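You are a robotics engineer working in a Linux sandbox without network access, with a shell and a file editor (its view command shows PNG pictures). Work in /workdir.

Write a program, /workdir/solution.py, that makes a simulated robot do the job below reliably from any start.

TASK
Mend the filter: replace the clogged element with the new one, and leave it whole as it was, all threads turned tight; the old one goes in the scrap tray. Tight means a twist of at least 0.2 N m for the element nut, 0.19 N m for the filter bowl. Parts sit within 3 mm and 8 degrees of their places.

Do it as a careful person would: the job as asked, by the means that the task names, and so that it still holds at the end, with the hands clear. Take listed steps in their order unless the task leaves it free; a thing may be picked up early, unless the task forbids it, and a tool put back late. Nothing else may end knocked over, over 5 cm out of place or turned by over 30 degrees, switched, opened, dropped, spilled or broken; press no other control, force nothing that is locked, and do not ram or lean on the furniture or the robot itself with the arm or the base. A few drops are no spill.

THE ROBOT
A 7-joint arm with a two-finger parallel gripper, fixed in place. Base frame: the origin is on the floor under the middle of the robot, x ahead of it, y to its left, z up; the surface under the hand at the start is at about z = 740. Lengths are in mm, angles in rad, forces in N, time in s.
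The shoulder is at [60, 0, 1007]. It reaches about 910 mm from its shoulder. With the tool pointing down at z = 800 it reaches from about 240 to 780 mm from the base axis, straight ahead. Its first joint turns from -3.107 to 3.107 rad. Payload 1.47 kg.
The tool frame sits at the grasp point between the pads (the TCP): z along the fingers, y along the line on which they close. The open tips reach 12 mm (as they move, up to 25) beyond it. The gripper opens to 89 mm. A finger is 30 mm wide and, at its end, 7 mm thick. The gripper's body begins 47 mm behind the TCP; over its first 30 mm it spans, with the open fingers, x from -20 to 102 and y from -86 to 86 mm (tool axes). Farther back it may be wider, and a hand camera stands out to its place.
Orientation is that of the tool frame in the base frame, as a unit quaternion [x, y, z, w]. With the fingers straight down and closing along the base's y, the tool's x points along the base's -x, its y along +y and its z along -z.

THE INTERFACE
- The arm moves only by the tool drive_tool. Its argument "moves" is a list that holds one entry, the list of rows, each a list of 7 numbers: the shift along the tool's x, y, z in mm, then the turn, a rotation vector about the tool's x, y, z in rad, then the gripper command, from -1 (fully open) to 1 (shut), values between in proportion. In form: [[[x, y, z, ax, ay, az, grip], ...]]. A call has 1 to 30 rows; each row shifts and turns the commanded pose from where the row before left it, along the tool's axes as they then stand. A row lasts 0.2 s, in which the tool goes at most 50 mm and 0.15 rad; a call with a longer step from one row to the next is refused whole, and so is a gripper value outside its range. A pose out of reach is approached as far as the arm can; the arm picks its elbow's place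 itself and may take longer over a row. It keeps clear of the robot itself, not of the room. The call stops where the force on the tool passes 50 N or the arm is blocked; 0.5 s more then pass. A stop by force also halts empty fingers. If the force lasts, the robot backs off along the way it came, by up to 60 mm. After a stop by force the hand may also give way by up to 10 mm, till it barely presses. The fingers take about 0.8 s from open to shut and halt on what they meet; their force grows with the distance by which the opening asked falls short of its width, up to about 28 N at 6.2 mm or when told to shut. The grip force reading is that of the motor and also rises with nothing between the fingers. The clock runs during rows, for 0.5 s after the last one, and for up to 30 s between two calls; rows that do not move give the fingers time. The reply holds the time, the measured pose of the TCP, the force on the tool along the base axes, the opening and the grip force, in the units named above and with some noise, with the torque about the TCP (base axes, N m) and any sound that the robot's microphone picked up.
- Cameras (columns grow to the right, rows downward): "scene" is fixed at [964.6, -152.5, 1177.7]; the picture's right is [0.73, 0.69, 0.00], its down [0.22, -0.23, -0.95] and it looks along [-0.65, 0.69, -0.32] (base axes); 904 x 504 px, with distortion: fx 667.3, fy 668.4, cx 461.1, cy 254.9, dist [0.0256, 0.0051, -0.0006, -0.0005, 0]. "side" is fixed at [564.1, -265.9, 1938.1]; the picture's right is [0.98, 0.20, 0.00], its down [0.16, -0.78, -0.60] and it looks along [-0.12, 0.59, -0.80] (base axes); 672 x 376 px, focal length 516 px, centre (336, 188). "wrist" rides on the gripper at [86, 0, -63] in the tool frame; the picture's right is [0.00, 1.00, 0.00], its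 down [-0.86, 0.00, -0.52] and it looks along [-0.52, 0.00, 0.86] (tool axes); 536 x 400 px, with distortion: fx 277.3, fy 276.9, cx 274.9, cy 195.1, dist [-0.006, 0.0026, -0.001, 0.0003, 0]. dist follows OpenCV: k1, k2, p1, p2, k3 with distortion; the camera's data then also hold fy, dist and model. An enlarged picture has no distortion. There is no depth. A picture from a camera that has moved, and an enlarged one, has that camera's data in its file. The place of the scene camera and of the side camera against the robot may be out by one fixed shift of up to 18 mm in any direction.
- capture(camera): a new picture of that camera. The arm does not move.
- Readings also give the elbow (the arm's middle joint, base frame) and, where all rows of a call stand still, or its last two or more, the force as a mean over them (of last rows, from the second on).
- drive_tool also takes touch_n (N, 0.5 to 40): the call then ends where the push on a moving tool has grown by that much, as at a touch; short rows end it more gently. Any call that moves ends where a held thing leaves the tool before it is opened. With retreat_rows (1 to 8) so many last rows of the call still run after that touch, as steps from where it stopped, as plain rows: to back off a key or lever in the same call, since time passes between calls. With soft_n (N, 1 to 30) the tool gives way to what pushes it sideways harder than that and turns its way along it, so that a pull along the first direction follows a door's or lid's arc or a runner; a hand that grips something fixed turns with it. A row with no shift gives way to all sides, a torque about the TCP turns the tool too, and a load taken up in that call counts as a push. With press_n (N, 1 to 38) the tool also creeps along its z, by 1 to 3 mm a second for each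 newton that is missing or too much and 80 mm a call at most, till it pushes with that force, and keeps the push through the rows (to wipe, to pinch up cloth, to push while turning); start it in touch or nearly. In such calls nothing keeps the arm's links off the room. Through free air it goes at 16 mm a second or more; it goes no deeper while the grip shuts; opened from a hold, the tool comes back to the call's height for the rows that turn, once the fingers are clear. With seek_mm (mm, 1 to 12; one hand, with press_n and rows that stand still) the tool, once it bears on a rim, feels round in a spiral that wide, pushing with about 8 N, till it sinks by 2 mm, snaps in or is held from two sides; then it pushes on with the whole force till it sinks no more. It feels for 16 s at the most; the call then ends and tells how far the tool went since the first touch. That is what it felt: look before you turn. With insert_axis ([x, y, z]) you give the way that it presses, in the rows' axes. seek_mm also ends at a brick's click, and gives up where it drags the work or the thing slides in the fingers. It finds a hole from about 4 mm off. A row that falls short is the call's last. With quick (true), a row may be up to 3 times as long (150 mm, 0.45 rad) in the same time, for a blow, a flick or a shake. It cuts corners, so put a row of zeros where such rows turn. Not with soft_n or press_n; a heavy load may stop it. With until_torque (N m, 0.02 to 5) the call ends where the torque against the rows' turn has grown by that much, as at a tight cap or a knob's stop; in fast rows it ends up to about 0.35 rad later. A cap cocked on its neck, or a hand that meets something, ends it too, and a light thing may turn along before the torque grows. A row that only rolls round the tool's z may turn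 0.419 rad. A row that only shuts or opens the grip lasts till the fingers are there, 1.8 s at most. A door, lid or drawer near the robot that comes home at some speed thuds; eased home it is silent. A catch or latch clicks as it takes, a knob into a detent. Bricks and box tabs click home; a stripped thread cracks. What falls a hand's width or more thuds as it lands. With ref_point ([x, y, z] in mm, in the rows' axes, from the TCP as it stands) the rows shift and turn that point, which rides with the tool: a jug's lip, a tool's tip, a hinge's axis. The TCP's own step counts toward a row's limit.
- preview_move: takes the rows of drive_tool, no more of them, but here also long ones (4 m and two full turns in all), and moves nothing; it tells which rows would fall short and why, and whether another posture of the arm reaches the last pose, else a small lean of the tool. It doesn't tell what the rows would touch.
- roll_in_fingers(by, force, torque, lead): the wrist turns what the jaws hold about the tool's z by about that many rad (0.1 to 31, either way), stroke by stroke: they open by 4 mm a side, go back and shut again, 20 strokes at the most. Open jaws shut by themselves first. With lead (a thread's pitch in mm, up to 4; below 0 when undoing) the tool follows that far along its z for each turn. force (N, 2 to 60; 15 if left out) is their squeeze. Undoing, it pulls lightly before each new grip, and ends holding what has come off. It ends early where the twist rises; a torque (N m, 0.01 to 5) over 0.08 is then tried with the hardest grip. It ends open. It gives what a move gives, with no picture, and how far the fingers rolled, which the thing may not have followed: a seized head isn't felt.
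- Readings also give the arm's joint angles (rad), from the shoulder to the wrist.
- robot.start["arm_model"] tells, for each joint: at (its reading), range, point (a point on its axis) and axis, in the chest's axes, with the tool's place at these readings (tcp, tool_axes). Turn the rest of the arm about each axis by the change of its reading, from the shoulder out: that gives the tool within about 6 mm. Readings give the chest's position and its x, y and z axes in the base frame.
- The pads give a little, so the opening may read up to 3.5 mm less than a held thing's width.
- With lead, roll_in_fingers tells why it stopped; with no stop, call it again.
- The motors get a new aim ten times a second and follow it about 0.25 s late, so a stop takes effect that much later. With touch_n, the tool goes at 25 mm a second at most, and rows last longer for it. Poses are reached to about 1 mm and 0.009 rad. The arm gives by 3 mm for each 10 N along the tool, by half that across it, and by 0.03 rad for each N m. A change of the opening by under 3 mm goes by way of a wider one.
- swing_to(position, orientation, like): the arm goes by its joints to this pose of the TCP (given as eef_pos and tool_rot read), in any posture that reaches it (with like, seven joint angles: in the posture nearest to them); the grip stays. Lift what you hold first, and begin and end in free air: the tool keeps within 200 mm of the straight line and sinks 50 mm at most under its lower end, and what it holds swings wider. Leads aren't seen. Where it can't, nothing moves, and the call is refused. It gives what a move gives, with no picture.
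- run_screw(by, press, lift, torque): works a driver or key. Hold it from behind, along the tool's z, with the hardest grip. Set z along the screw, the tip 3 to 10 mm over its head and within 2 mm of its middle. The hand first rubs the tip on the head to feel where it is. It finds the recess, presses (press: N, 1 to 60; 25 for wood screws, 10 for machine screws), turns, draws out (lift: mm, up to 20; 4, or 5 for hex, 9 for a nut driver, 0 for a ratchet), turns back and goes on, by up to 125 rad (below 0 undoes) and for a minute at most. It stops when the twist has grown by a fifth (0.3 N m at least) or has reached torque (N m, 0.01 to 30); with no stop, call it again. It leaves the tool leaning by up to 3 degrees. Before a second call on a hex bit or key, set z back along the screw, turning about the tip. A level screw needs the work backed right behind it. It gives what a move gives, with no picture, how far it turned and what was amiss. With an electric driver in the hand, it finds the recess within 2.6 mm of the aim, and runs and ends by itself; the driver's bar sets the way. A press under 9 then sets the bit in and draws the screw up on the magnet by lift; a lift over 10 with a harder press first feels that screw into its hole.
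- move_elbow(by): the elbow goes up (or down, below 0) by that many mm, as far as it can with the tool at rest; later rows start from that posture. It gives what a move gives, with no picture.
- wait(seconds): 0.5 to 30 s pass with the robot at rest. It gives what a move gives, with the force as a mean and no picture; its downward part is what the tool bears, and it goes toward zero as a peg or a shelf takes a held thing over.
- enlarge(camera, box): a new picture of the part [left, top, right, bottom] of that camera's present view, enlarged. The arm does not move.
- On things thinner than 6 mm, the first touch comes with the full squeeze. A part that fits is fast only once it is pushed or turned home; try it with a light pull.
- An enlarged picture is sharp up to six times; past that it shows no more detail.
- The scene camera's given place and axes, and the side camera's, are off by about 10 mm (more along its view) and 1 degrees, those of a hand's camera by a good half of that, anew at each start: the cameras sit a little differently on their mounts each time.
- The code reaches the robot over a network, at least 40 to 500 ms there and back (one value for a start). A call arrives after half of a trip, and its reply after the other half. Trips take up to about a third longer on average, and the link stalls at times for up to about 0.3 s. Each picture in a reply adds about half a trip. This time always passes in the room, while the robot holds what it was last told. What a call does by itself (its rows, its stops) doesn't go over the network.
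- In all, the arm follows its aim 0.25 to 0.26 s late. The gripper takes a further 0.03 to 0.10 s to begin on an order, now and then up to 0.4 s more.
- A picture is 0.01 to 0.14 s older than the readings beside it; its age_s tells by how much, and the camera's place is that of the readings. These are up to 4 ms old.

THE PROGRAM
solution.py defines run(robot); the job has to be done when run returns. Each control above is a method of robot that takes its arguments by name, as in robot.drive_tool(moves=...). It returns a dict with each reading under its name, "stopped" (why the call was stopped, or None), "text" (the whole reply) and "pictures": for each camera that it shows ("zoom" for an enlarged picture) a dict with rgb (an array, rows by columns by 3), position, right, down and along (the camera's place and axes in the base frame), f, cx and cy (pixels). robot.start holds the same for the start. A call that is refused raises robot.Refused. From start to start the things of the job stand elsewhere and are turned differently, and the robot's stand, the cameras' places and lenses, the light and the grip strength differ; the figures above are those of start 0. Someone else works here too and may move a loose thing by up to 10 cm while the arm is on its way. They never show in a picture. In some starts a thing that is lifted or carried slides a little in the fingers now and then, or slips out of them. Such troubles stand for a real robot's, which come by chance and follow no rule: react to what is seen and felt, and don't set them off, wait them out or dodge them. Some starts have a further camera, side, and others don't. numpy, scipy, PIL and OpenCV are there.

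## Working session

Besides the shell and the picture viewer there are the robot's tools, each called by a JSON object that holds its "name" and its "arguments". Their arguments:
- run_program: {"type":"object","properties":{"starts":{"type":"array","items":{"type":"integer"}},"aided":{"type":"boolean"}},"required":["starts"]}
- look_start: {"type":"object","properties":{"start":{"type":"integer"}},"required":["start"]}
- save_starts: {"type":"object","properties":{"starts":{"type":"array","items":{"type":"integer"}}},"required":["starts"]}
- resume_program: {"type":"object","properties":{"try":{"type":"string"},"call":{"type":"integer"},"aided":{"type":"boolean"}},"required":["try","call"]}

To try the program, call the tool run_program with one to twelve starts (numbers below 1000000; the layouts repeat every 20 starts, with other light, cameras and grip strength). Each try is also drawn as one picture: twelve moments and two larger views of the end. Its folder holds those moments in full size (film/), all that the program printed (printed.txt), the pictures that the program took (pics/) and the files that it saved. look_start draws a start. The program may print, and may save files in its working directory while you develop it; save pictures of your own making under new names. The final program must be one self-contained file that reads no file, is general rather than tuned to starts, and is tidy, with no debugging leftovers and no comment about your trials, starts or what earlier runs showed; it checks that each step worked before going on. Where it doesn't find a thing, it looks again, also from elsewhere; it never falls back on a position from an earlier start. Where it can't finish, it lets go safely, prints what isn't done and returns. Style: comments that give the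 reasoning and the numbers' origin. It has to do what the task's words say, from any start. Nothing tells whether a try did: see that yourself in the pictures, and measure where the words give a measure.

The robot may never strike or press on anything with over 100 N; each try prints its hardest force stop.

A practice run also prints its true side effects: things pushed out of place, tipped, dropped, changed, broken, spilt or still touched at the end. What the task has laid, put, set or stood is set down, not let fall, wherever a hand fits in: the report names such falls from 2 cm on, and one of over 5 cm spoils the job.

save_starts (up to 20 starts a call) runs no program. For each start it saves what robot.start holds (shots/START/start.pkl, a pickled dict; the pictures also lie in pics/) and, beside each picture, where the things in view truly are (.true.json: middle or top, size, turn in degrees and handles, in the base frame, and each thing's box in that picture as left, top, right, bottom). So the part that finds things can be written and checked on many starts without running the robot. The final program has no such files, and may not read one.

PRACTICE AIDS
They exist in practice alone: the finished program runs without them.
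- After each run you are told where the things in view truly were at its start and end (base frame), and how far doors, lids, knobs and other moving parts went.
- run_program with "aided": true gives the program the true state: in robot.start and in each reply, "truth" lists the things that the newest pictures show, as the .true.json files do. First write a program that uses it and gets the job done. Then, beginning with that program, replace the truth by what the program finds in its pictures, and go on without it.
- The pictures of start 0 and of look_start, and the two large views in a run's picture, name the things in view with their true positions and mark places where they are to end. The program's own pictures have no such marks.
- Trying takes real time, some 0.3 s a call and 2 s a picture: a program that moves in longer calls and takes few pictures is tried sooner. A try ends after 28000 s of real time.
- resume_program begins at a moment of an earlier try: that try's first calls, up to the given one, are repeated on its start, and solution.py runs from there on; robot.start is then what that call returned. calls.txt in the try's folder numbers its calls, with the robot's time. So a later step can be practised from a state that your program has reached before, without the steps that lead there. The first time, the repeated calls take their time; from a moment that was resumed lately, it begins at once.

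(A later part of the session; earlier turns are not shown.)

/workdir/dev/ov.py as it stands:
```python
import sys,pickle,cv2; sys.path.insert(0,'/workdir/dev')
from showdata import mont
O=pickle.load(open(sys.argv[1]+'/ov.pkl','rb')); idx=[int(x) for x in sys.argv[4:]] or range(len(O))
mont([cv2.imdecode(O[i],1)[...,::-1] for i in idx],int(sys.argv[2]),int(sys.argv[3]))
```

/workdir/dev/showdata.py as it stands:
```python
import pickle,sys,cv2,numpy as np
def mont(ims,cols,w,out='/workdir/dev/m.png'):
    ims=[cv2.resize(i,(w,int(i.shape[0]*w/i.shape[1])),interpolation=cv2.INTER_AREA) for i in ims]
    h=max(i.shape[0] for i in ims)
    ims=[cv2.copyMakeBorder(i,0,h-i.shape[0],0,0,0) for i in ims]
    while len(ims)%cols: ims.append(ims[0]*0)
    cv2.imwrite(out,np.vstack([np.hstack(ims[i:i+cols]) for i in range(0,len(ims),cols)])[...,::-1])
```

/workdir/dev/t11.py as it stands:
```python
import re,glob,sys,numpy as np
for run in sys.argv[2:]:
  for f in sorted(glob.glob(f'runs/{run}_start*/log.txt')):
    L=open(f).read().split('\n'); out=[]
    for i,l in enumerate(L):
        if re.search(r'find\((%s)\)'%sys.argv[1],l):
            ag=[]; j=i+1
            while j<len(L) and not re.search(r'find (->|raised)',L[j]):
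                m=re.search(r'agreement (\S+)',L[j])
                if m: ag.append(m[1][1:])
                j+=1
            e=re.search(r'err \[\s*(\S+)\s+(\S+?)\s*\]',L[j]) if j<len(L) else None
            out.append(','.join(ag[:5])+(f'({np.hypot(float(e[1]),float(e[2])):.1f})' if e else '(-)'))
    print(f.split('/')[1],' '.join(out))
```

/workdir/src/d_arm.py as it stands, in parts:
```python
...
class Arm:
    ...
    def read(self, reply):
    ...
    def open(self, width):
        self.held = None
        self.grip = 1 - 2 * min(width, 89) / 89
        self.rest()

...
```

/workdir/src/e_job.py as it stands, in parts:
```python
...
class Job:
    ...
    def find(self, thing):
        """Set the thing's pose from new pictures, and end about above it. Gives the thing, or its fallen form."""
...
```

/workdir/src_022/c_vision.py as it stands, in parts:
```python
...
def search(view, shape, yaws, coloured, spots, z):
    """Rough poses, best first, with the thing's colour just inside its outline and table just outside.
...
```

```bash
cd /workdir; python dev/t11.py filter 022 027; grep -n "find(filter)" -A25 runs/027_start109/log.txt | grep -v "slide\|settle" | head -150
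```

```text
022_start62 .61(0.7) .58(0.6) .78(0.7) .78(0.5) .76(0.6) .64(0.6) .78(0.6) .53(0.5)
022_start65 .43(0.8) .43(0.8) .70(1.2) .67(1.2) .80(1.4) .69(1.2) .71(1.3) .67(0.8)
022_start70 .62(1.0) .77(0.4) .78(0.5) .78(0.4) (-) .75(0.4) .58(0.5) .75(0.4) (-) .77(0.8) .49(0.6)
022_start71 .53(1.4) .49(1.7) .72(1.5) .72(1.4) .74(1.3) .55(1.0) .68(0.9) .50(1.5)
022_start72 .47(0.6) .43(0.2) .69(0.5) .65(0.7) .78(0.5) .78(0.8) .70(0.9) .54(1.5)
022_start73 .44(0.5) .44(1.0) .73(1.0) .76(0.9) .67(1.1) .74(0.7) .59(0.9)
022_start74 .48(1.0) .45(1.1) .87(1.2) .81(0.5) .84(0.5) .60(0.6) .85(0.6) .60(1.2)
022_start75 .44(0.8) .41(1.1) .70(1.1) .65(1.4) .81(1.6) .85(1.8) .58(1.7) .61(0.8)
022_start76 .70(1.2) .61(1.1) .71(1.4) .71(0.6) .73(0.6) .58(0.7) .63(0.5) .56(1.3)
022_start77 .46(0.3) .33(0.5) .56(0.8) .56(0.7) .65(0.7) .49(0.8) .64(0.9) .39(3.6)
022_start78 .49(0.6) .49(0.7) .63(0.7) .63(0.7) .61(0.9) .57(0.9) .60(0.8) .44(0.0)
022_start79 .25,.25,.01,.00,.25(0.4) .19,.19,.06,.03,.19(0.3) .48(0.4) .48(0.9) .48(0.8) .17,.17,.05,.01,.17(0.7) .39(0.9) .08,.08,.06,.08,.06(1.0)
027_start100 .63(0.8) .54(0.3) .72(0.2) .74(0.4) .59(0.2) .76(0.5) .32(2.6)
027_start101 .49(0.8) .46(0.8) .73(0.9) .70(0.2) .86(0.1) .88(0.1) .76(0.2) (-) .73(0.3) .67(0.0)
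027_start102 .30(1.2) .19,.19,.56(0.9) .49(1.1) .49(0.3) .49(0.5) .26,.26,.03,.26,.03(0.3) .47(0.4) .13,.13,.04,.13,.02(0.5)
027_start103 .50(1.6) .42(1.7) .42(0.6) .50(1.0) .42(0.9) .46(1.1) .50(1.3) .30(1.5)
027_start104 .35(2.5) .38(3.1) .55(1.3) .53(0.3) .59(0.3) .55(0.3) .57(0.2) (-) .63(0.7) .28,.26,.23,.19,.07(2.5)
027_start105 .46(1.0) .41(1.3) .85(1.5) .72(0.6) .75(0.8) .86(0.9) .63(1.1) .84(0.9) .55(1.3)
027_start106 .47(1.3) .44(1.2) .80(0.9) .73(1.4) .80(1.3) .64(1.6) .83(1.5) .62(1.0)
027_start107 .47(1.2) .41(0.3) .77(0.4) .68(0.4) .89(0.6) .70(0.5) .80(0.6) .78(0.7)
027_start108 .25,.25,.12,.01,.34(1.3) .22,.06,.12,.01,.32(1.5) .80(1.6) .80(0.8) .80(1.1) .64(0.9) .78(0.9) .59(1.0)
027_start109 .22,.22,.05,.04,.05(215.5) .03,.20,.02,.14,.00(0.7) .14,.14,.04,.04,.17(0.6) .46(1.0) .46(0.7) .48(0.6) .31(0.6) .47(0.5) .27,.30(0.9)
027_start110 .25,.27,.00,.32(0.9) .11,.12,.03,.31(0.1) .48(0.4) .45(0.4) .46(0.5) .48(0.4) .25,.26,.03,.26,.03(0.5) .47(0.8) .11,.11,.16,.16,.17(-) .48(0.8) .45(1.1) .48(0.8) .45(1.1) .48(1.0)
027_start111 .36(2.8) .36(3.0) .39(3.2) .34(2.2) .49(0.9) (-) .36(2.4) .47(1.1) .31(2.6)
37: 104.0      find(filter)
38- 108.9        agreement 0.22 #17
39- 110.1        matches(view, filter) -> [[filter,[421.   325.   739.8    2.98]],[filter,[559.   481.   739.8    2.67]],[filter,[541.  529.  739.8   1.1]]] 
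40- 110.1        agreement 0.22 #18
41- 122.1        matches(view, filter) -> [[filter,[559.   481.   739.8    2.67]],[filter,[535.  529.  739.8   1.1]]] 
42- 122.1        agreement 0.05 #19
43- 122.1        agreement 0.04 #20
44- 122.1        agreement 0.05 #21
45- 122.1        agreement 0.08 #22
46- 122.1        matches(view, filter) -> [[filter,[421.  313.  739.8   0. ]],[filter,[541.  517.  739.8   1.1]],[filter,[559.   469.   739.8    2.67]]] 
47- 138.7        matches(view, filter) -> [[filter,[421.  325.  739.8   0. ]],[filter,[565.   487.   739.8    2.67]],[filter,[541.  529.  739.8   1.1]]] 
48- 138.7        agreement 0.20 #23
49- 151.8        matches(view, filter) -> [[filter,[559.   481.   739.8    2.67]]] 
50- 151.8        agreement 0.39 #24
51- 151.8      find -> filter pose [564.7  482.57 739.8    2.67] err [143.7  160.57] true z 787.0 tilt 0
55- 162.4      feel(filter bowl) -> 41.60 
58: 169.0      find(filter)
59- 171.1        agreement 0.03 #25
60- 172.3        matches(view, filter) -> [] 
61- 172.3        matches(view, filter) -> [[filter,[421.  313.  739.8   0. ]],[filter,[541.  535.  739.8   1.1]],[filter,[559.   487.   739.8    2.67]]] 
62- 189.0        matches(view, filter) -> [[filter,[421.   325.   739.8    2.98]],[filter,[565.   499.   739.8    2.67]]] 
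63- 189.0        agreement 0.20 #26
64- 202.4        matches(view, filter) -> [[filter,[535.  547.  739.8   1.1]]] 
65- 202.4        agreement 0.02 #27
66- 202.4        matches(view, filter) -> [[filter,[415.  325.  739.8   0. ]],[filter,[775.   373.   739.8    2.67]],[filter,[445.   355.   739.8    1.57]]] 
67- 219.9        matches(view, filter) -> [[filter,[421.   325.   739.8    2.98]],[filter,[565.   499.   739.8    2.67]],[filter,[547.  547.  739.8   1.1]]] 
68- 219.9        agreement 0.14 #28
69- 233.0        matches(view, filter) -> [[filter,[535.  547.  739.8   1.1]]] 
70- 233.0        agreement 0.00 #29
71- 233.0        agreement -0.00 #30
72- 240.7        matches(view, filter) -> [[filter,[421.  325.  739.8   0. ]]] 
73- 254.1        matches(view, filter) -> [[filter,[415.  325.  739.8   0. ]],[filter,[457.   355.   739.8    1.57]]] 
74- 254.1        agreement 0.56 #31
75- 254.1      find -> filter pose [420.57 322.52 739.8   -0.01] err [-0.43  0.52] true z 787.0 tilt 0
79- 273.3      feel(filter bowl) -> 34.10 
82- 279.8      shut(34) -> True p [420.5 322.5 876.2] aimz 874.9 M 0.05 turn 2.40 tilt [-4.04 -5.98] op 33.9 F [-0.77, -1.85, 0.77]
83- 285.5        shut(34) -> True p [421.1 323.  875.1] aimz 874.9 M 0.05 turn -2.40 tilt [ 2.82 -0.15] op 33.3 F [1.37, 0.64, 0.09]
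--
102: 368.2      find(filter)
103- 372.7        agreement 0.14 #32
104- 373.9        matches(view, filter) -> [[filter,[421.   325.   739.8    2.98]],[filter,[565.   499.   739.8    2.67]],[filter,[547.  547.  739.8   1.1]]] 
105- 373.9        agreement 0.14 #33
106- 386.3        matches(view, filter) -> [[filter,[535.  547.  739.8   1.1]]] 
107- 386.3        agreement 0.04 #34
108- 386.3        agreement 0.04 #35
109- 386.3        matches(view, filter) -> [[filter,[421.  313.  739.8   0. ]],[filter,[541.  535.  739.8   1.1]],[filter,[559.   487.   739.8    2.67]]] 
110- 405.3        matches(view, filter) -> [[filter,[421.  325.  739.8   0. ]],[filter,[565.   499.   739.8    2.67]],[filter,[547.  547.  739.8   1.1]]] 
111- 405.3        agreement 0.17 #36
112- 418.6        matches(view, filter) -> [] 
113- 418.6        matches(view, filter) -> [[filter,[415.  325.  739.8   0. ]],[filter,[775.   373.   739.8    2.67]],[filter,[445.   355.   739.8    1.57]]] 
114- 434.8        matches(view, filter) -> [[filter,[421.   325.   739.8    2.98]],[filter,[565.   499.   739.8    2.67]],[filter,[547.  547.  739.8   1.1]]] 
115- 434.8        agreement 0.09 #37
116- 447.8        matches(view, filter) -> [[filter,[535.  547.  739.8   1.1]]] 
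117- 447.8        agreement 0.04 #38
118- 447.8        agreement 0.04 #39
119- 459.3        matches(view, filter) -> [[filter,[421.  325.  739.8   0. ]],[filter,[457.   355.   739.8    1.57]]] 
120- 459.3        agreement 0.56 #40
121- 459.3      find -> filter pose [420.82 322.52 739.8   -0.01] err [-0.18  0.52] true z 787.0 tilt 0
125- 477.3      feel(filter bowl) -> 39.90 
--
151: 533.6      find(filter)
152- 537.9        agreement 0.46 #41
153- 537.9      find -> filter pose [420.42 322.8  739.8   -0.01] err [-0.58  0.8 ] true z 787.0 tilt 0
157- 549.8      feel(element nut) -> 82.40 
160- 556.2      shut(26) -> True p [419.8 322.4 850. ] aimz 849.2 M 0.03 turn 2.40 tilt [ 5.99 -2.04] op 25.6 F [0.41, 1.96, 0.11]
161- 561.9        shut(26) -> True p [421.2 322.9 848.6] aimz 849.2 M -0.03 turn -2.40 tilt [4.31 1.21] op 26.2 F [2.79, 0.98, -0.25]
162- 570.3      stroke(element nut, -4.80, 1) -> False p [421.7 322.6 849.2] aimz 850.0 M -0.04 turn 2.40 tilt [ 4.   -0.01] op 26.2 F [2.7, -2.5, 0.2]
163- 576.0        shut(26) -> True p [421.2 322.3 850.1] aimz 850.0 M 0.03 turn -2.40 tilt [1.62 4.17] op 26.9 F [1.05, -0.09, 0.29]
164- 584.3      stroke(element nut, -4.80, 0.15) -> False p [421.1 322.4 850.8] aimz 850.7 M 0.03 turn 2.40 tilt [ 4.   -0.02] op 26.9 F [1.2, -1.7, 3.3]
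165- 590.0        shut(26) -> True p [421.  322.5 848.9] aimz 850.7 M -0.01 turn -2.40 tilt [4.44 4.04] op 26.0 F [1.18, 0.14, 0.22]
166- 598.4      stroke(element nut, -4.80, 0.15) -> False p [421.1 322.4 849.4] aimz 851.5 M -0.06 turn 2.40 tilt [4.01 3.99] op 26.0 F [4.1, -2.7, 0.2]
167- 604.2        shut(26) -> True p [421.3 323.  850.6] aimz 851.5 M 0.05 turn -2.40 tilt [1.61 4.17] op 26.9 F [1.77, 0.16, -0.1]
168- 612.6      stroke(element nut, -4.80, 0.15) -> False p [421.5 322.3 851.2] aimz 852.3 M -0.01 turn 2.40 tilt [6.01 3.98] op 26.9 F [4.5, 0.1, 1.5]
169- 619.1        shut(26) -> True p [420.8 322.3 849.9] aimz 852.3 M 0.01 turn -2.40 tilt [4.44 4.04] op 26.5 F [0.83, -0.04, -0.07]
170- 627.5      stroke(element nut, -4.80, 0.15) -> False p [421.  322.3 850.4] aimz 853.0 M -0.03 turn 2.40 tilt [4.01 1.99] op 26.5 F [1.9, -1.4, 3.6]
171- 633.8        shut(26) -> True p [421.  323.3 849.8] aimz 853.0 M -0.01 turn -2.40 tilt [ 4.04 -4.44] op 26.5 F [2.04, 0.17, -0.12]
172- 642.1      stroke(element nut, -4.80, 0.15) -> False p [421.6 322.5 850.7] aimz 853.8 M -0.02 turn 2.40 tilt [ 4.   -0.01] op 26.5 F [2.2, -2.1, 1.7]
174- 644.2      comes_away() -> False p [421.6 322.5 850.6] aimz 853.8 M -0.04 turn 2.40 tilt [2. 2.] op 26.5 F [-0.3, -4.5, 4.3]
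175- 650.6        shut(26) -> True p [421.  323.1 849.5] aimz 853.8 M 0.04 turn -2.40 tilt [4.31 1.21] op 26.8 F [1.83, 0.17, 0.02]
176- 658.9      stroke(element nut, -4.80, 0.15) -> False p [421.5 322.7 850.3] aimz 854.5 M -0.02 turn 2.40 tilt [ 6.   -0.02] op 26.8 F [3.2, -3.3, 1.7]
--
187: 695.8      find(filter)
188- 698.3        agreement 0.46 #42
189- 698.3      find -> filter pose [420.33 322.75 739.8   -0.01] err [-0.67 -0.25] true z 787.0 tilt 0
193- 709.1      feel(element nut) -> 88.40 
196- 715.3      shut(26) -> True p [420.6 322.9 855.1] aimz 855.2 M 0.0 turn 2.40 tilt [-2.01 -1.99] op 26.8 F [0.02, 0.11, -0.1]
197- 718.8      shut(26) -> True p [420.6 322.9 855.1] aimz 855.2 M 0.03 turn 2.40 tilt [-2.01 -1.99] op 26.7 F [-0.17, -0.03, 0.13]
199- 720.8      comes_away() -> True p [420.  322.8 859.5] aimz 859.6 M 0.02 turn 2.40 tilt [-2.    0.01] op 26.7 F [-1.5, 0.6, -0.4]
200- 720.8      draw_off(element nut)
202- 722.2      draw_off -> True 
203- 722.2    take_off -> True 
204- 722.2    free_spot(element nut) -> [405.  175.  739.8] 
205- 722.2    roomiest([[[405.  175.  739.8],-2.40,26],[[405.  175.  739.8],-2.20,26],[[405.  175.  739.8],-2.00,26],[[405.  175.  739.8],-1.80,26]], element nut, 0) -> [[405.  175.  739.8],-1.20,26] 
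206- 722.2    set_down([405.  175.  739.8], -1.20)
210- 742.3    set_down -> True 
211- 742.3  attempt(discard, clogged element)
212- 742.3    take_off(clogged element)
213: 742.3      find(filter)
214- 750.9        agreement 0.48 #43
215- 750.9      find -> filter pose [420.43 322.83 739.8   -0.01] err [-0.57 -0.17] true z 787.0 tilt 0
219- 762.8      feel(clogged element) -> 44.40 
222- 769.7      shut(29.50) -> True p [420.3 323.3 820.4] aimz 820.2 M -0.01 turn 2.40 tilt [-0.02 -4.  ] op 29.9 F [-0.24, -0.86, 0.13]
223- 773.2      shut(29.50) -> True p [420.2 323.3 820.5] aimz 820.2 M 0.05 turn 2.40 tilt [-0.02 -4.  ] op 29.9 F [-0.02, -0.56, 0.02]
224- 773.2      draw_off(clogged element)
226- 776.4      draw_off -> True 
227- 776.4    take_off -> True 
228- 776.4    find(scrap tray)
229- 782.7      matches(view, scrap tray) -> [[scrap tray,[241.   649.   739.8    2.36]],[scrap tray,[223.   667.   739.8    2.36]]] 
230- 782.7    find -> scrap tray pose [241.   649.   739.8    2.36] err [1. 1.] true z 755.0 tilt 0
231- 782.7    roomiest([[[241.   649.   739.8    2.36],-2.40,29.50],[[241.   649.   739.8    2.36],-2.20,29.50],[[241.   649.   739.8    2.36],-2.00,29.50],[[241.   649.   739.8    2.36],-1.80,29.50]], scrap tray, 0) -> [[241.   649.   739.8    2.36],1.20,29.50] 
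232- 782.7    set_down([241.   649.   739.8    2.36], 1.20, 4)
236- 798.8    set_down -> True 
237- 798.8      find(scrap tray)
238- 802.4        matches(view, scrap tray) -> [[scrap tray,[241.   649.   739.8    2.36]],[scrap tray,[223.   667.   739.8    2.36]]] 
--
267: 862.9      find(filter)
268- 870.2        agreement 0.31 #49
269- 870.2      find -> filter pose [420.38 322.85 739.8   -0.01] err [-0.62 -0.15] true z 787.0 tilt 0
272- 888.4        !! drive_tool stopped in row 3: it sank and bears again, or is held from two sides; the commanded pose is now the measured one ['the tool went since the first touch: [0.7, 0.5, -0.4]']
273- 890.6        relax() -> None p [422.4 323.2 818.5] aimz 818.5 M -0.02 turn 2.40 tilt [-12.02  -3.94] op 29.6 F [-0.29, -0.14, 0.53]
274- 890.6      seek() -> None p [422.4 323.2 818.5] aimz 818.5 M -0.02 turn 2.40 tilt [-12.02  -3.94] op 29.6 F [-0.29, -0.14, 0.53]
275- 891.9    lower_onto_filter -> True 
279- 903.2    feel(new element) -> 44.20 
280- 904.8  attempt(fit_on, element nut)
281- 904.8    pick_up(element nut)
282- 904.8      find(element nut)
283- 907.9        agreement 0.57 #50
284- 907.9      find -> element nut pose [405.27 175.28 739.8    0.03] err [-0.73  0.28] true z 747.0 tilt 0
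285- 907.9      roomiest([[[405.27 175.28 739.8    0.03],-2.40,26],[[405.27 175.28 739.8    0.03],-2.20,26],[[405.27 175.28 739.8    0.03],-2.00,26],[[405.27 175.28 739.8    0.03],-1.80,26]], element nut, 0) -> [[405.27 175.28 739.8    0.03],-1.40,26] 
286- 907.9      grasp(element nut, -1.40)
288- 923.1          agreement 0.55 #51
289- 923.1        still_there(element nut) -> True 
291- 926.4        shut(26) -> True p [404.3 175.1 767.7] aimz 766.8 M 0.0 turn -1.40 tilt [3.58 2.68] op 25.5 F [0.32, 0.05, 0.24]
292- 926.4      grasp -> True 
--
294: 926.4      find(filter)
295- 936.0        agreement 0.47 #52
296- 936.0      find -> filter pose [420.52 323.04 739.8   -0.01] err [-0.48  0.04] true z 787.0 tilt 0
299- 959.7        !! drive_tool None ['the tool went since the first touch: [0.2, 0.3, -1.0]']
300- 961.8        relax() -> None p [422.5 322.9 854.7] aimz 854.7 M 0.0 turn 2.38 tilt [ -4.21 -13.94] op 25.5 F [5.41, -6.41, 3.01]
301- 961.8      seek() -> None p [422.5 322.9 854.7] aimz 854.7 M 0.0 turn 2.38 tilt [ -4.21 -13.94] op 25.5 F [5.41, -6.41, 3.01]
302- 963.4    lower_onto_filter -> True 
303- 963.4    screw_home(element nut)
307- 973.0      feel(element nut) -> 88.40 
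310- 981.4        shut(26) -> True p [420.9 322.6 855.2] aimz 855.2 M 0.03 turn 2.40 tilt [-4.01 -1.98] op 25.5 F [-0.32, -0.91, 0.21]
311- 991.6      stroke(element nut, 4.80, 0.15) -> False p [420.9 322.8 854.5] aimz 854.4 M -0.04 turn -2.40 tilt [ 4.17 -1.62] op 25.5 F [0.5, 0.2, 0.1]
313- 994.7      comes_away() -> False p [420.9 322.9 854.5] aimz 854.4 M -0.02 turn -2.40 tilt [ 4.03 -4.45] op 25.5 F [0.7, -3.0, 0.5]
314-1000.8        shut(26) -> True p [420.3 323.  854.1] aimz 854.4 M 0.0 turn 2.40 tilt [ 1.98 -4.01] op 26.7 F [-0.2, -1.33, 0.28]
315-1009.2      stroke(element nut, 4.80, 0.15) -> False p [420.9 322.5 853.5] aimz 853.7 M -0.04 turn -2.40 tilt [ 1.19 -4.31] op 26.7 F [-2.8, -0.3, -0.1]
316-1015.0        shut(26) -> True p [420.8 322.8 854.7] aimz 853.7 M 0.01 turn 2.40 tilt [ 2.   -0.01] op 27.1 F [-0.1, -0.44, 0.06]
```

```bash
cd /workdir; python dev/ov.py runs/027_start109 3 600 17 24 31 32 41 49
```

```text
(no output)
```

View /workdir/dev/m.png

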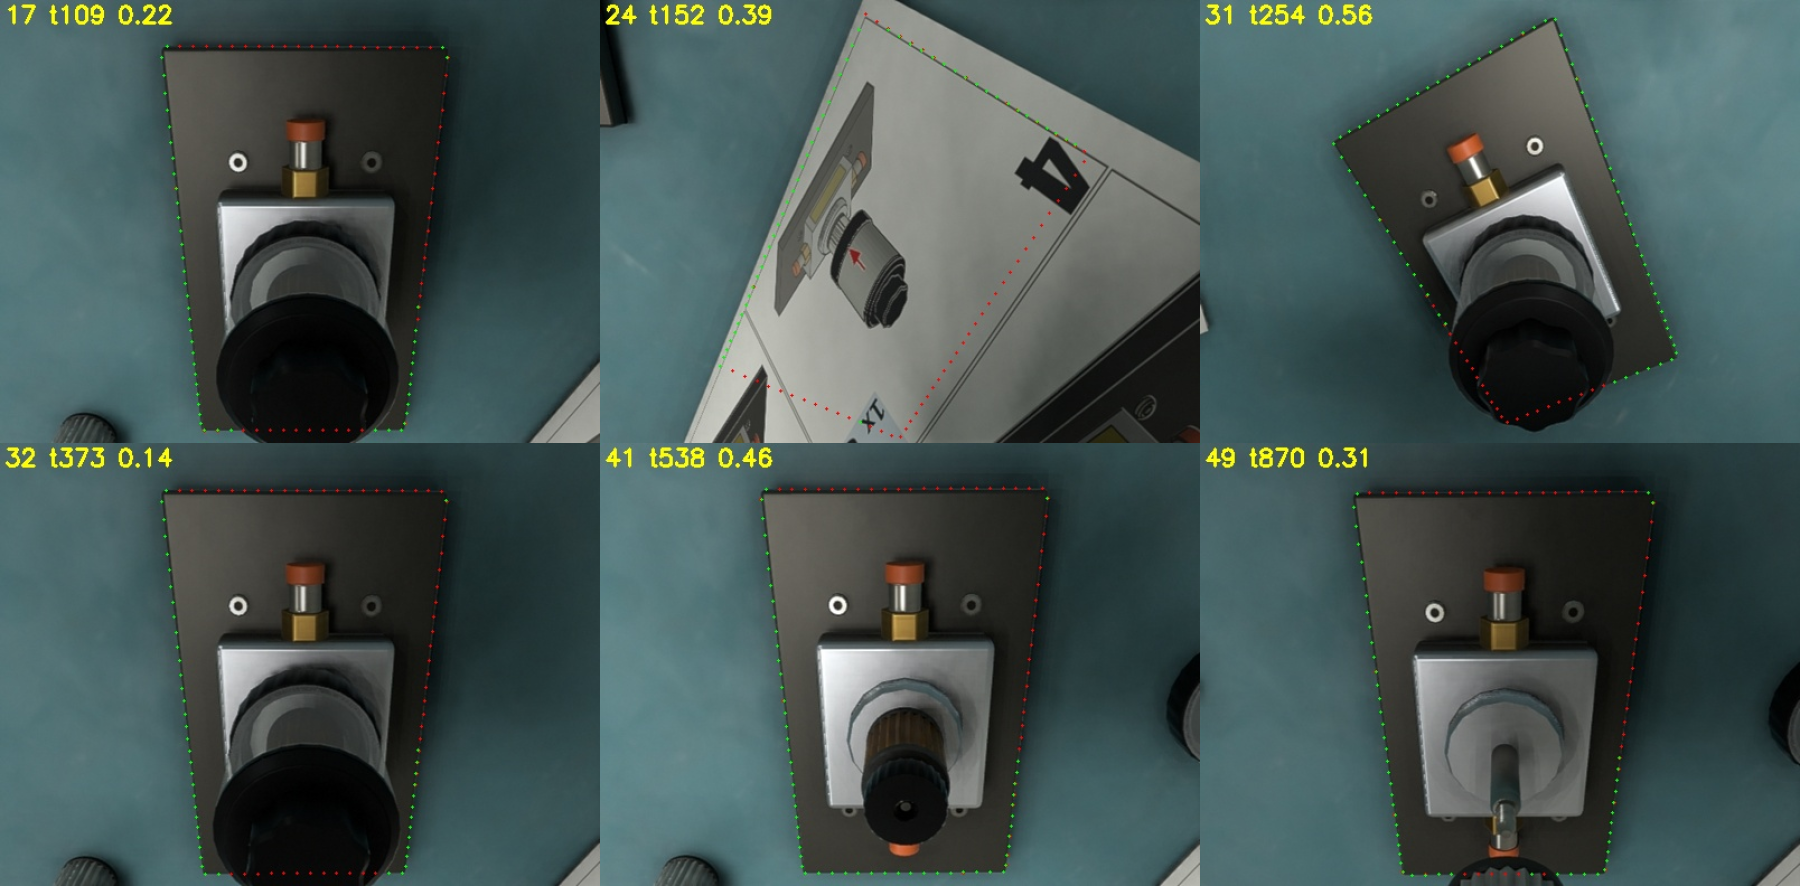

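```bash
cd /workdir; cat > dev/t12.py <<'E'
import re,glob,sys,numpy as np
R=[]
for run in sys.argv[1:]:
  for f in sorted(glob.glob(f'runs/{run}_start*/log.txt')):
    L=open(f).read().split('\n'); ags=[];errs=[];ang=None
    for i,l in enumerate(L):
        if 'find(filter)' in l:
            m=re.search(r'agreement (\S+)',L[i+1]); e=re.search(r'pose \[(.*?)\] err \[(.*?)\]',L[i+2])
            if m: ags.append(float(m[1]))
            if e:
                p=np.array(e[1].split(),float); er=np.array(e[2].split(),float); errs.append(np.hypot(*er))
                ang=(np.arctan2(p[1],p[0]-60)+2.4-p[3]+np.pi/2)%np.pi-np.pi/2
    if ang is not None: R.append((abs(ang),f.split('/')[1],min(ags),np.median(ags),max(errs)))
for r in sorted(R): print('%.2f %s min %.2f med %.2f maxerr %.1f'%r)
E
python dev/t12.py 019 022 027; grep -n "agreement\|find -> filter" runs/027_start111/log.txt | grep -B1 "find -> filter" | head -30; grep -n "agreement\|find -> filter" runs/027_start104/log.txt | grep -B1 "find -> filter" | head -8
```

```text
0.00 027_start109 min 0.03 med 0.31 maxerr 1.0
0.07 019_start39 min 0.27 med 0.48 maxerr 1.6
0.07 022_start79 min 0.08 med 0.32 maxerr 0.9
0.13 019_start30 min 0.55 med 0.74 maxerr 1.5
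0.13 027_start110 min 0.11 med 0.46 maxerr 1.1
0.14 022_start70 min 0.49 med 0.75 maxerr 1.0
0.18 022_start78 min 0.44 med 0.58 maxerr 0.9
0.19 019_start38 min 0.11 med 0.58 maxerr 1.2
0.29 027_start102 min 0.13 med 0.39 maxerr 1.2
0.31 022_start62 min 0.53 med 0.70 maxerr 0.7
0.36 019_start31 min 0.17 med 0.42 maxerr 2.5
0.37 027_start111 min 0.31 med 0.36 maxerr 3.2
0.37 022_start71 min 0.49 med 0.61 maxerr 1.7
0.40 027_start108 min 0.22 med 0.71 maxerr 1.6
0.47 027_start100 min 0.32 med 0.63 maxerr 2.6
0.54 027_start104 min 0.28 med 0.55 maxerr 3.1
0.57 022_start76 min 0.56 med 0.67 maxerr 1.4
0.57 019_start36 min 0.62 med 0.73 maxerr 1.0
0.60 027_start103 min 0.30 med 0.44 maxerr 1.7
0.72 019_start37 min 0.43 med 0.49 maxerr 1.5
0.74 022_start77 min 0.33 med 0.53 maxerr 3.6
0.82 027_start106 min 0.44 med 0.69 maxerr 1.6
0.83 019_start34 min 0.41 med 0.83 maxerr 1.5
0.84 022_start74 min 0.45 med 0.71 maxerr 1.2
0.87 019_start33 min 0.41 med 0.73 maxerr 1.3
0.88 027_start105 min 0.41 med 0.72 maxerr 1.5
0.88 022_start73 min 0.44 med 0.67 maxerr 1.1
0.88 022_start65 min 0.43 med 0.68 maxerr 1.4
0.89 027_start107 min 0.41 med 0.73 maxerr 1.2
1.01 019_start35 min 0.45 med 0.76 maxerr 1.5
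1.01 022_start75 min 0.41 med 0.63 maxerr 1.8
1.44 027_start101 min 0.46 med 0.73 maxerr 0.9
1.52 019_start32 min 0.43 med 0.50 maxerr 0.8
1.53 022_start72 min 0.43 med 0.67 maxerr 1.5
38: 102.2        agreement 0.36 #17
39: 102.2      find -> filter pose [522.27 388.37 739.9    2.73] err [-2.73  0.37] true z 787.0 tilt 0
66: 219.6        agreement 0.36 #18
67: 219.6      find -> filter pose [522.05 388.3  739.9    2.73] err [-2.95  0.3 ] true z 787.0 tilt 0
92: 275.7        agreement 0.39 #19
93: 275.7      find -> filter pose [521.87 388.36 739.9    2.73] err [-3.13  0.36] true z 787.0 tilt 0
137: 442.9        agreement 0.34 #20
138: 442.9      find -> filter pose [521.76 388.21 739.9    2.73] err [-2.24  0.21] true z 787.0 tilt 0
--
179: 534.3        agreement 0.49 #23
180: 534.3      find -> filter pose [524.34 387.17 739.9    2.73] err [ 0.34 -0.83] true z 787.0 tilt 0
--
211: 585.4        agreement 0.36 #26
212: 585.4      find -> filter pose [521.59 388.39 739.9    2.73] err [-2.41  0.39] true z 787.0 tilt 0
--
249: 682.9        agreement 0.47 #30
250: 682.9      find -> filter pose [524.39 386.94 739.9    2.73] err [ 0.39 -1.06] true z 787.0 tilt 0
442:1085.4        agreement 0.95 #31
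443:1085.4      find -> filter bowl pose [449.88 257.16 739.9    0.08] err [-0.12 -0.84] true z 785.0 tilt 0
--
454:1112.9        agreement 0.31 #33
455:1112.9      find -> filter pose [521.37 387.74 739.9    2.73] err [-2.63 -0.26] true z 787.0 tilt 0
38: 120.0        agreement 0.35 #17
39: 120.0      find -> filter pose [418.26 -65.53 740.     1.69] err [0.26 2.47] true z 787.0 tilt 0
66: 239.0        agreement 0.38 #18
67: 239.0      find -> filter pose [418.3  -64.9  740.     1.69] err [0.3 3.1] true z 787.0 tilt 0
92: 285.6        agreement 0.55 #19
93: 285.6      find -> filter pose [418.85 -67.03 740.     1.69] err [0.85 0.97] true z 787.0 tilt 0
131: 464.5        agreement 0.53 #20
132: 464.5      find -> filter pose [418.82 -66.75 740.     1.69] err [-0.18  0.25] true z 787.0 tilt 0
```

```bash
cd /workdir; python dev/ov.py runs/027_start111 3 600 17 19 23 26 30 33; cp dev/m.png dev/m1.png; python dev/ov.py runs/027_start104 3 600 17 18 19; head -36 runs/027_start111/log.txt | grep -v "slide\|settle"
```

```text
   0.0  survey()
   0.0    matches(view, filter) -> [[filter,[535.   415.   740.     2.83]],[filter,[517.  451.  740.    1.1]],[filter,[805.  391.  740.    2.2]],[filter,[571.   403.   740.     2.83]]] 
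  25.7    matches(view, filter) -> [[filter,[523.   391.   740.     2.67]],[filter,[553.   373.   740.     2.67]]] 
  37.5      agreement 0.22 #0
  37.5      agreement 0.84 #1
  37.5      agreement 0.16 #2
  37.5      agreement 0.79 #3
  37.5      agreement 0.46 #4
  37.5      agreement 0.91 #5
  37.5      agreement 0.70 #6
  37.5      agreement 0.76 #7
  37.5    calibrate([view,view,view,view], [523.   391.   740.     2.67]) -> True mount [ 3.89  2.79 -4.9   5.57 -8.59 -9.02] pose [525.11 387.17 740.     2.73] table 740.00
  55.9    feel(filter bowl) -> 33.90 
  55.9      agreement 0.22 #8
  55.9      agreement 0.84 #9
  55.9      agreement 0.16 #10
  55.9      agreement 0.79 #11
  55.9      agreement 0.46 #12
  55.9      agreement 0.91 #13
  55.9      agreement 0.70 #14
  55.9      agreement 0.76 #15
  55.9    calibrate([view,view,view,view], [525.11 387.17 740.     2.73]) -> True mount [ 3.89  2.74 -4.81  5.57 -8.59 -9.02] pose [525.11 387.17 739.9    2.73] table 739.90
  55.9    find(new element)
  55.9      matches(view, new element) -> [[new element,[609.25 273.25 739.9    0.  ]],[new element/L,[611.75 278.25 739.9    1.31]],[new element/L,[227.75 614.25 739.9    1.83]],[new element,[387.25 574.25 739.9    0.  ]]] 
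  72.2      matches(view, new element) -> [[new element,[596.75 250.75 739.9    0.  ]],[new element/L,[596.75 250.75 739.9    2.36]],[new element,[728.25 197.75 739.9    0.  ]],[new element,[745.75 260.75 739.9    0.  ]]] 
  72.2      agreement 0.67 #16
  72.2    find -> new element pose [597.08 249.7  739.9    0.08] err [ 0.08 -0.3 ] true z 759.0 tilt 0
  72.2    find(scrap tray)
  72.2      matches(view, scrap tray) -> [[scrap tray,[307.   601.   739.9    2.36]],[scrap tray,[331.   619.   739.9    1.88]],[scrap tray,[277.   601.   739.9    1.73]],[scrap tray,[313.   565.   739.9    0.94]]] 
  98.0      matches(view, scrap tray) -> [[scrap tray,[313.   577.   739.9    2.36]]] 
  98.0    find -> scrap tray pose [313.   577.   739.9    2.36] err [ 2. -1.] true z 755.0 tilt 0
  98.0  attempt(remove, filter bowl)
  98.0    take_off(filter bowl)
```

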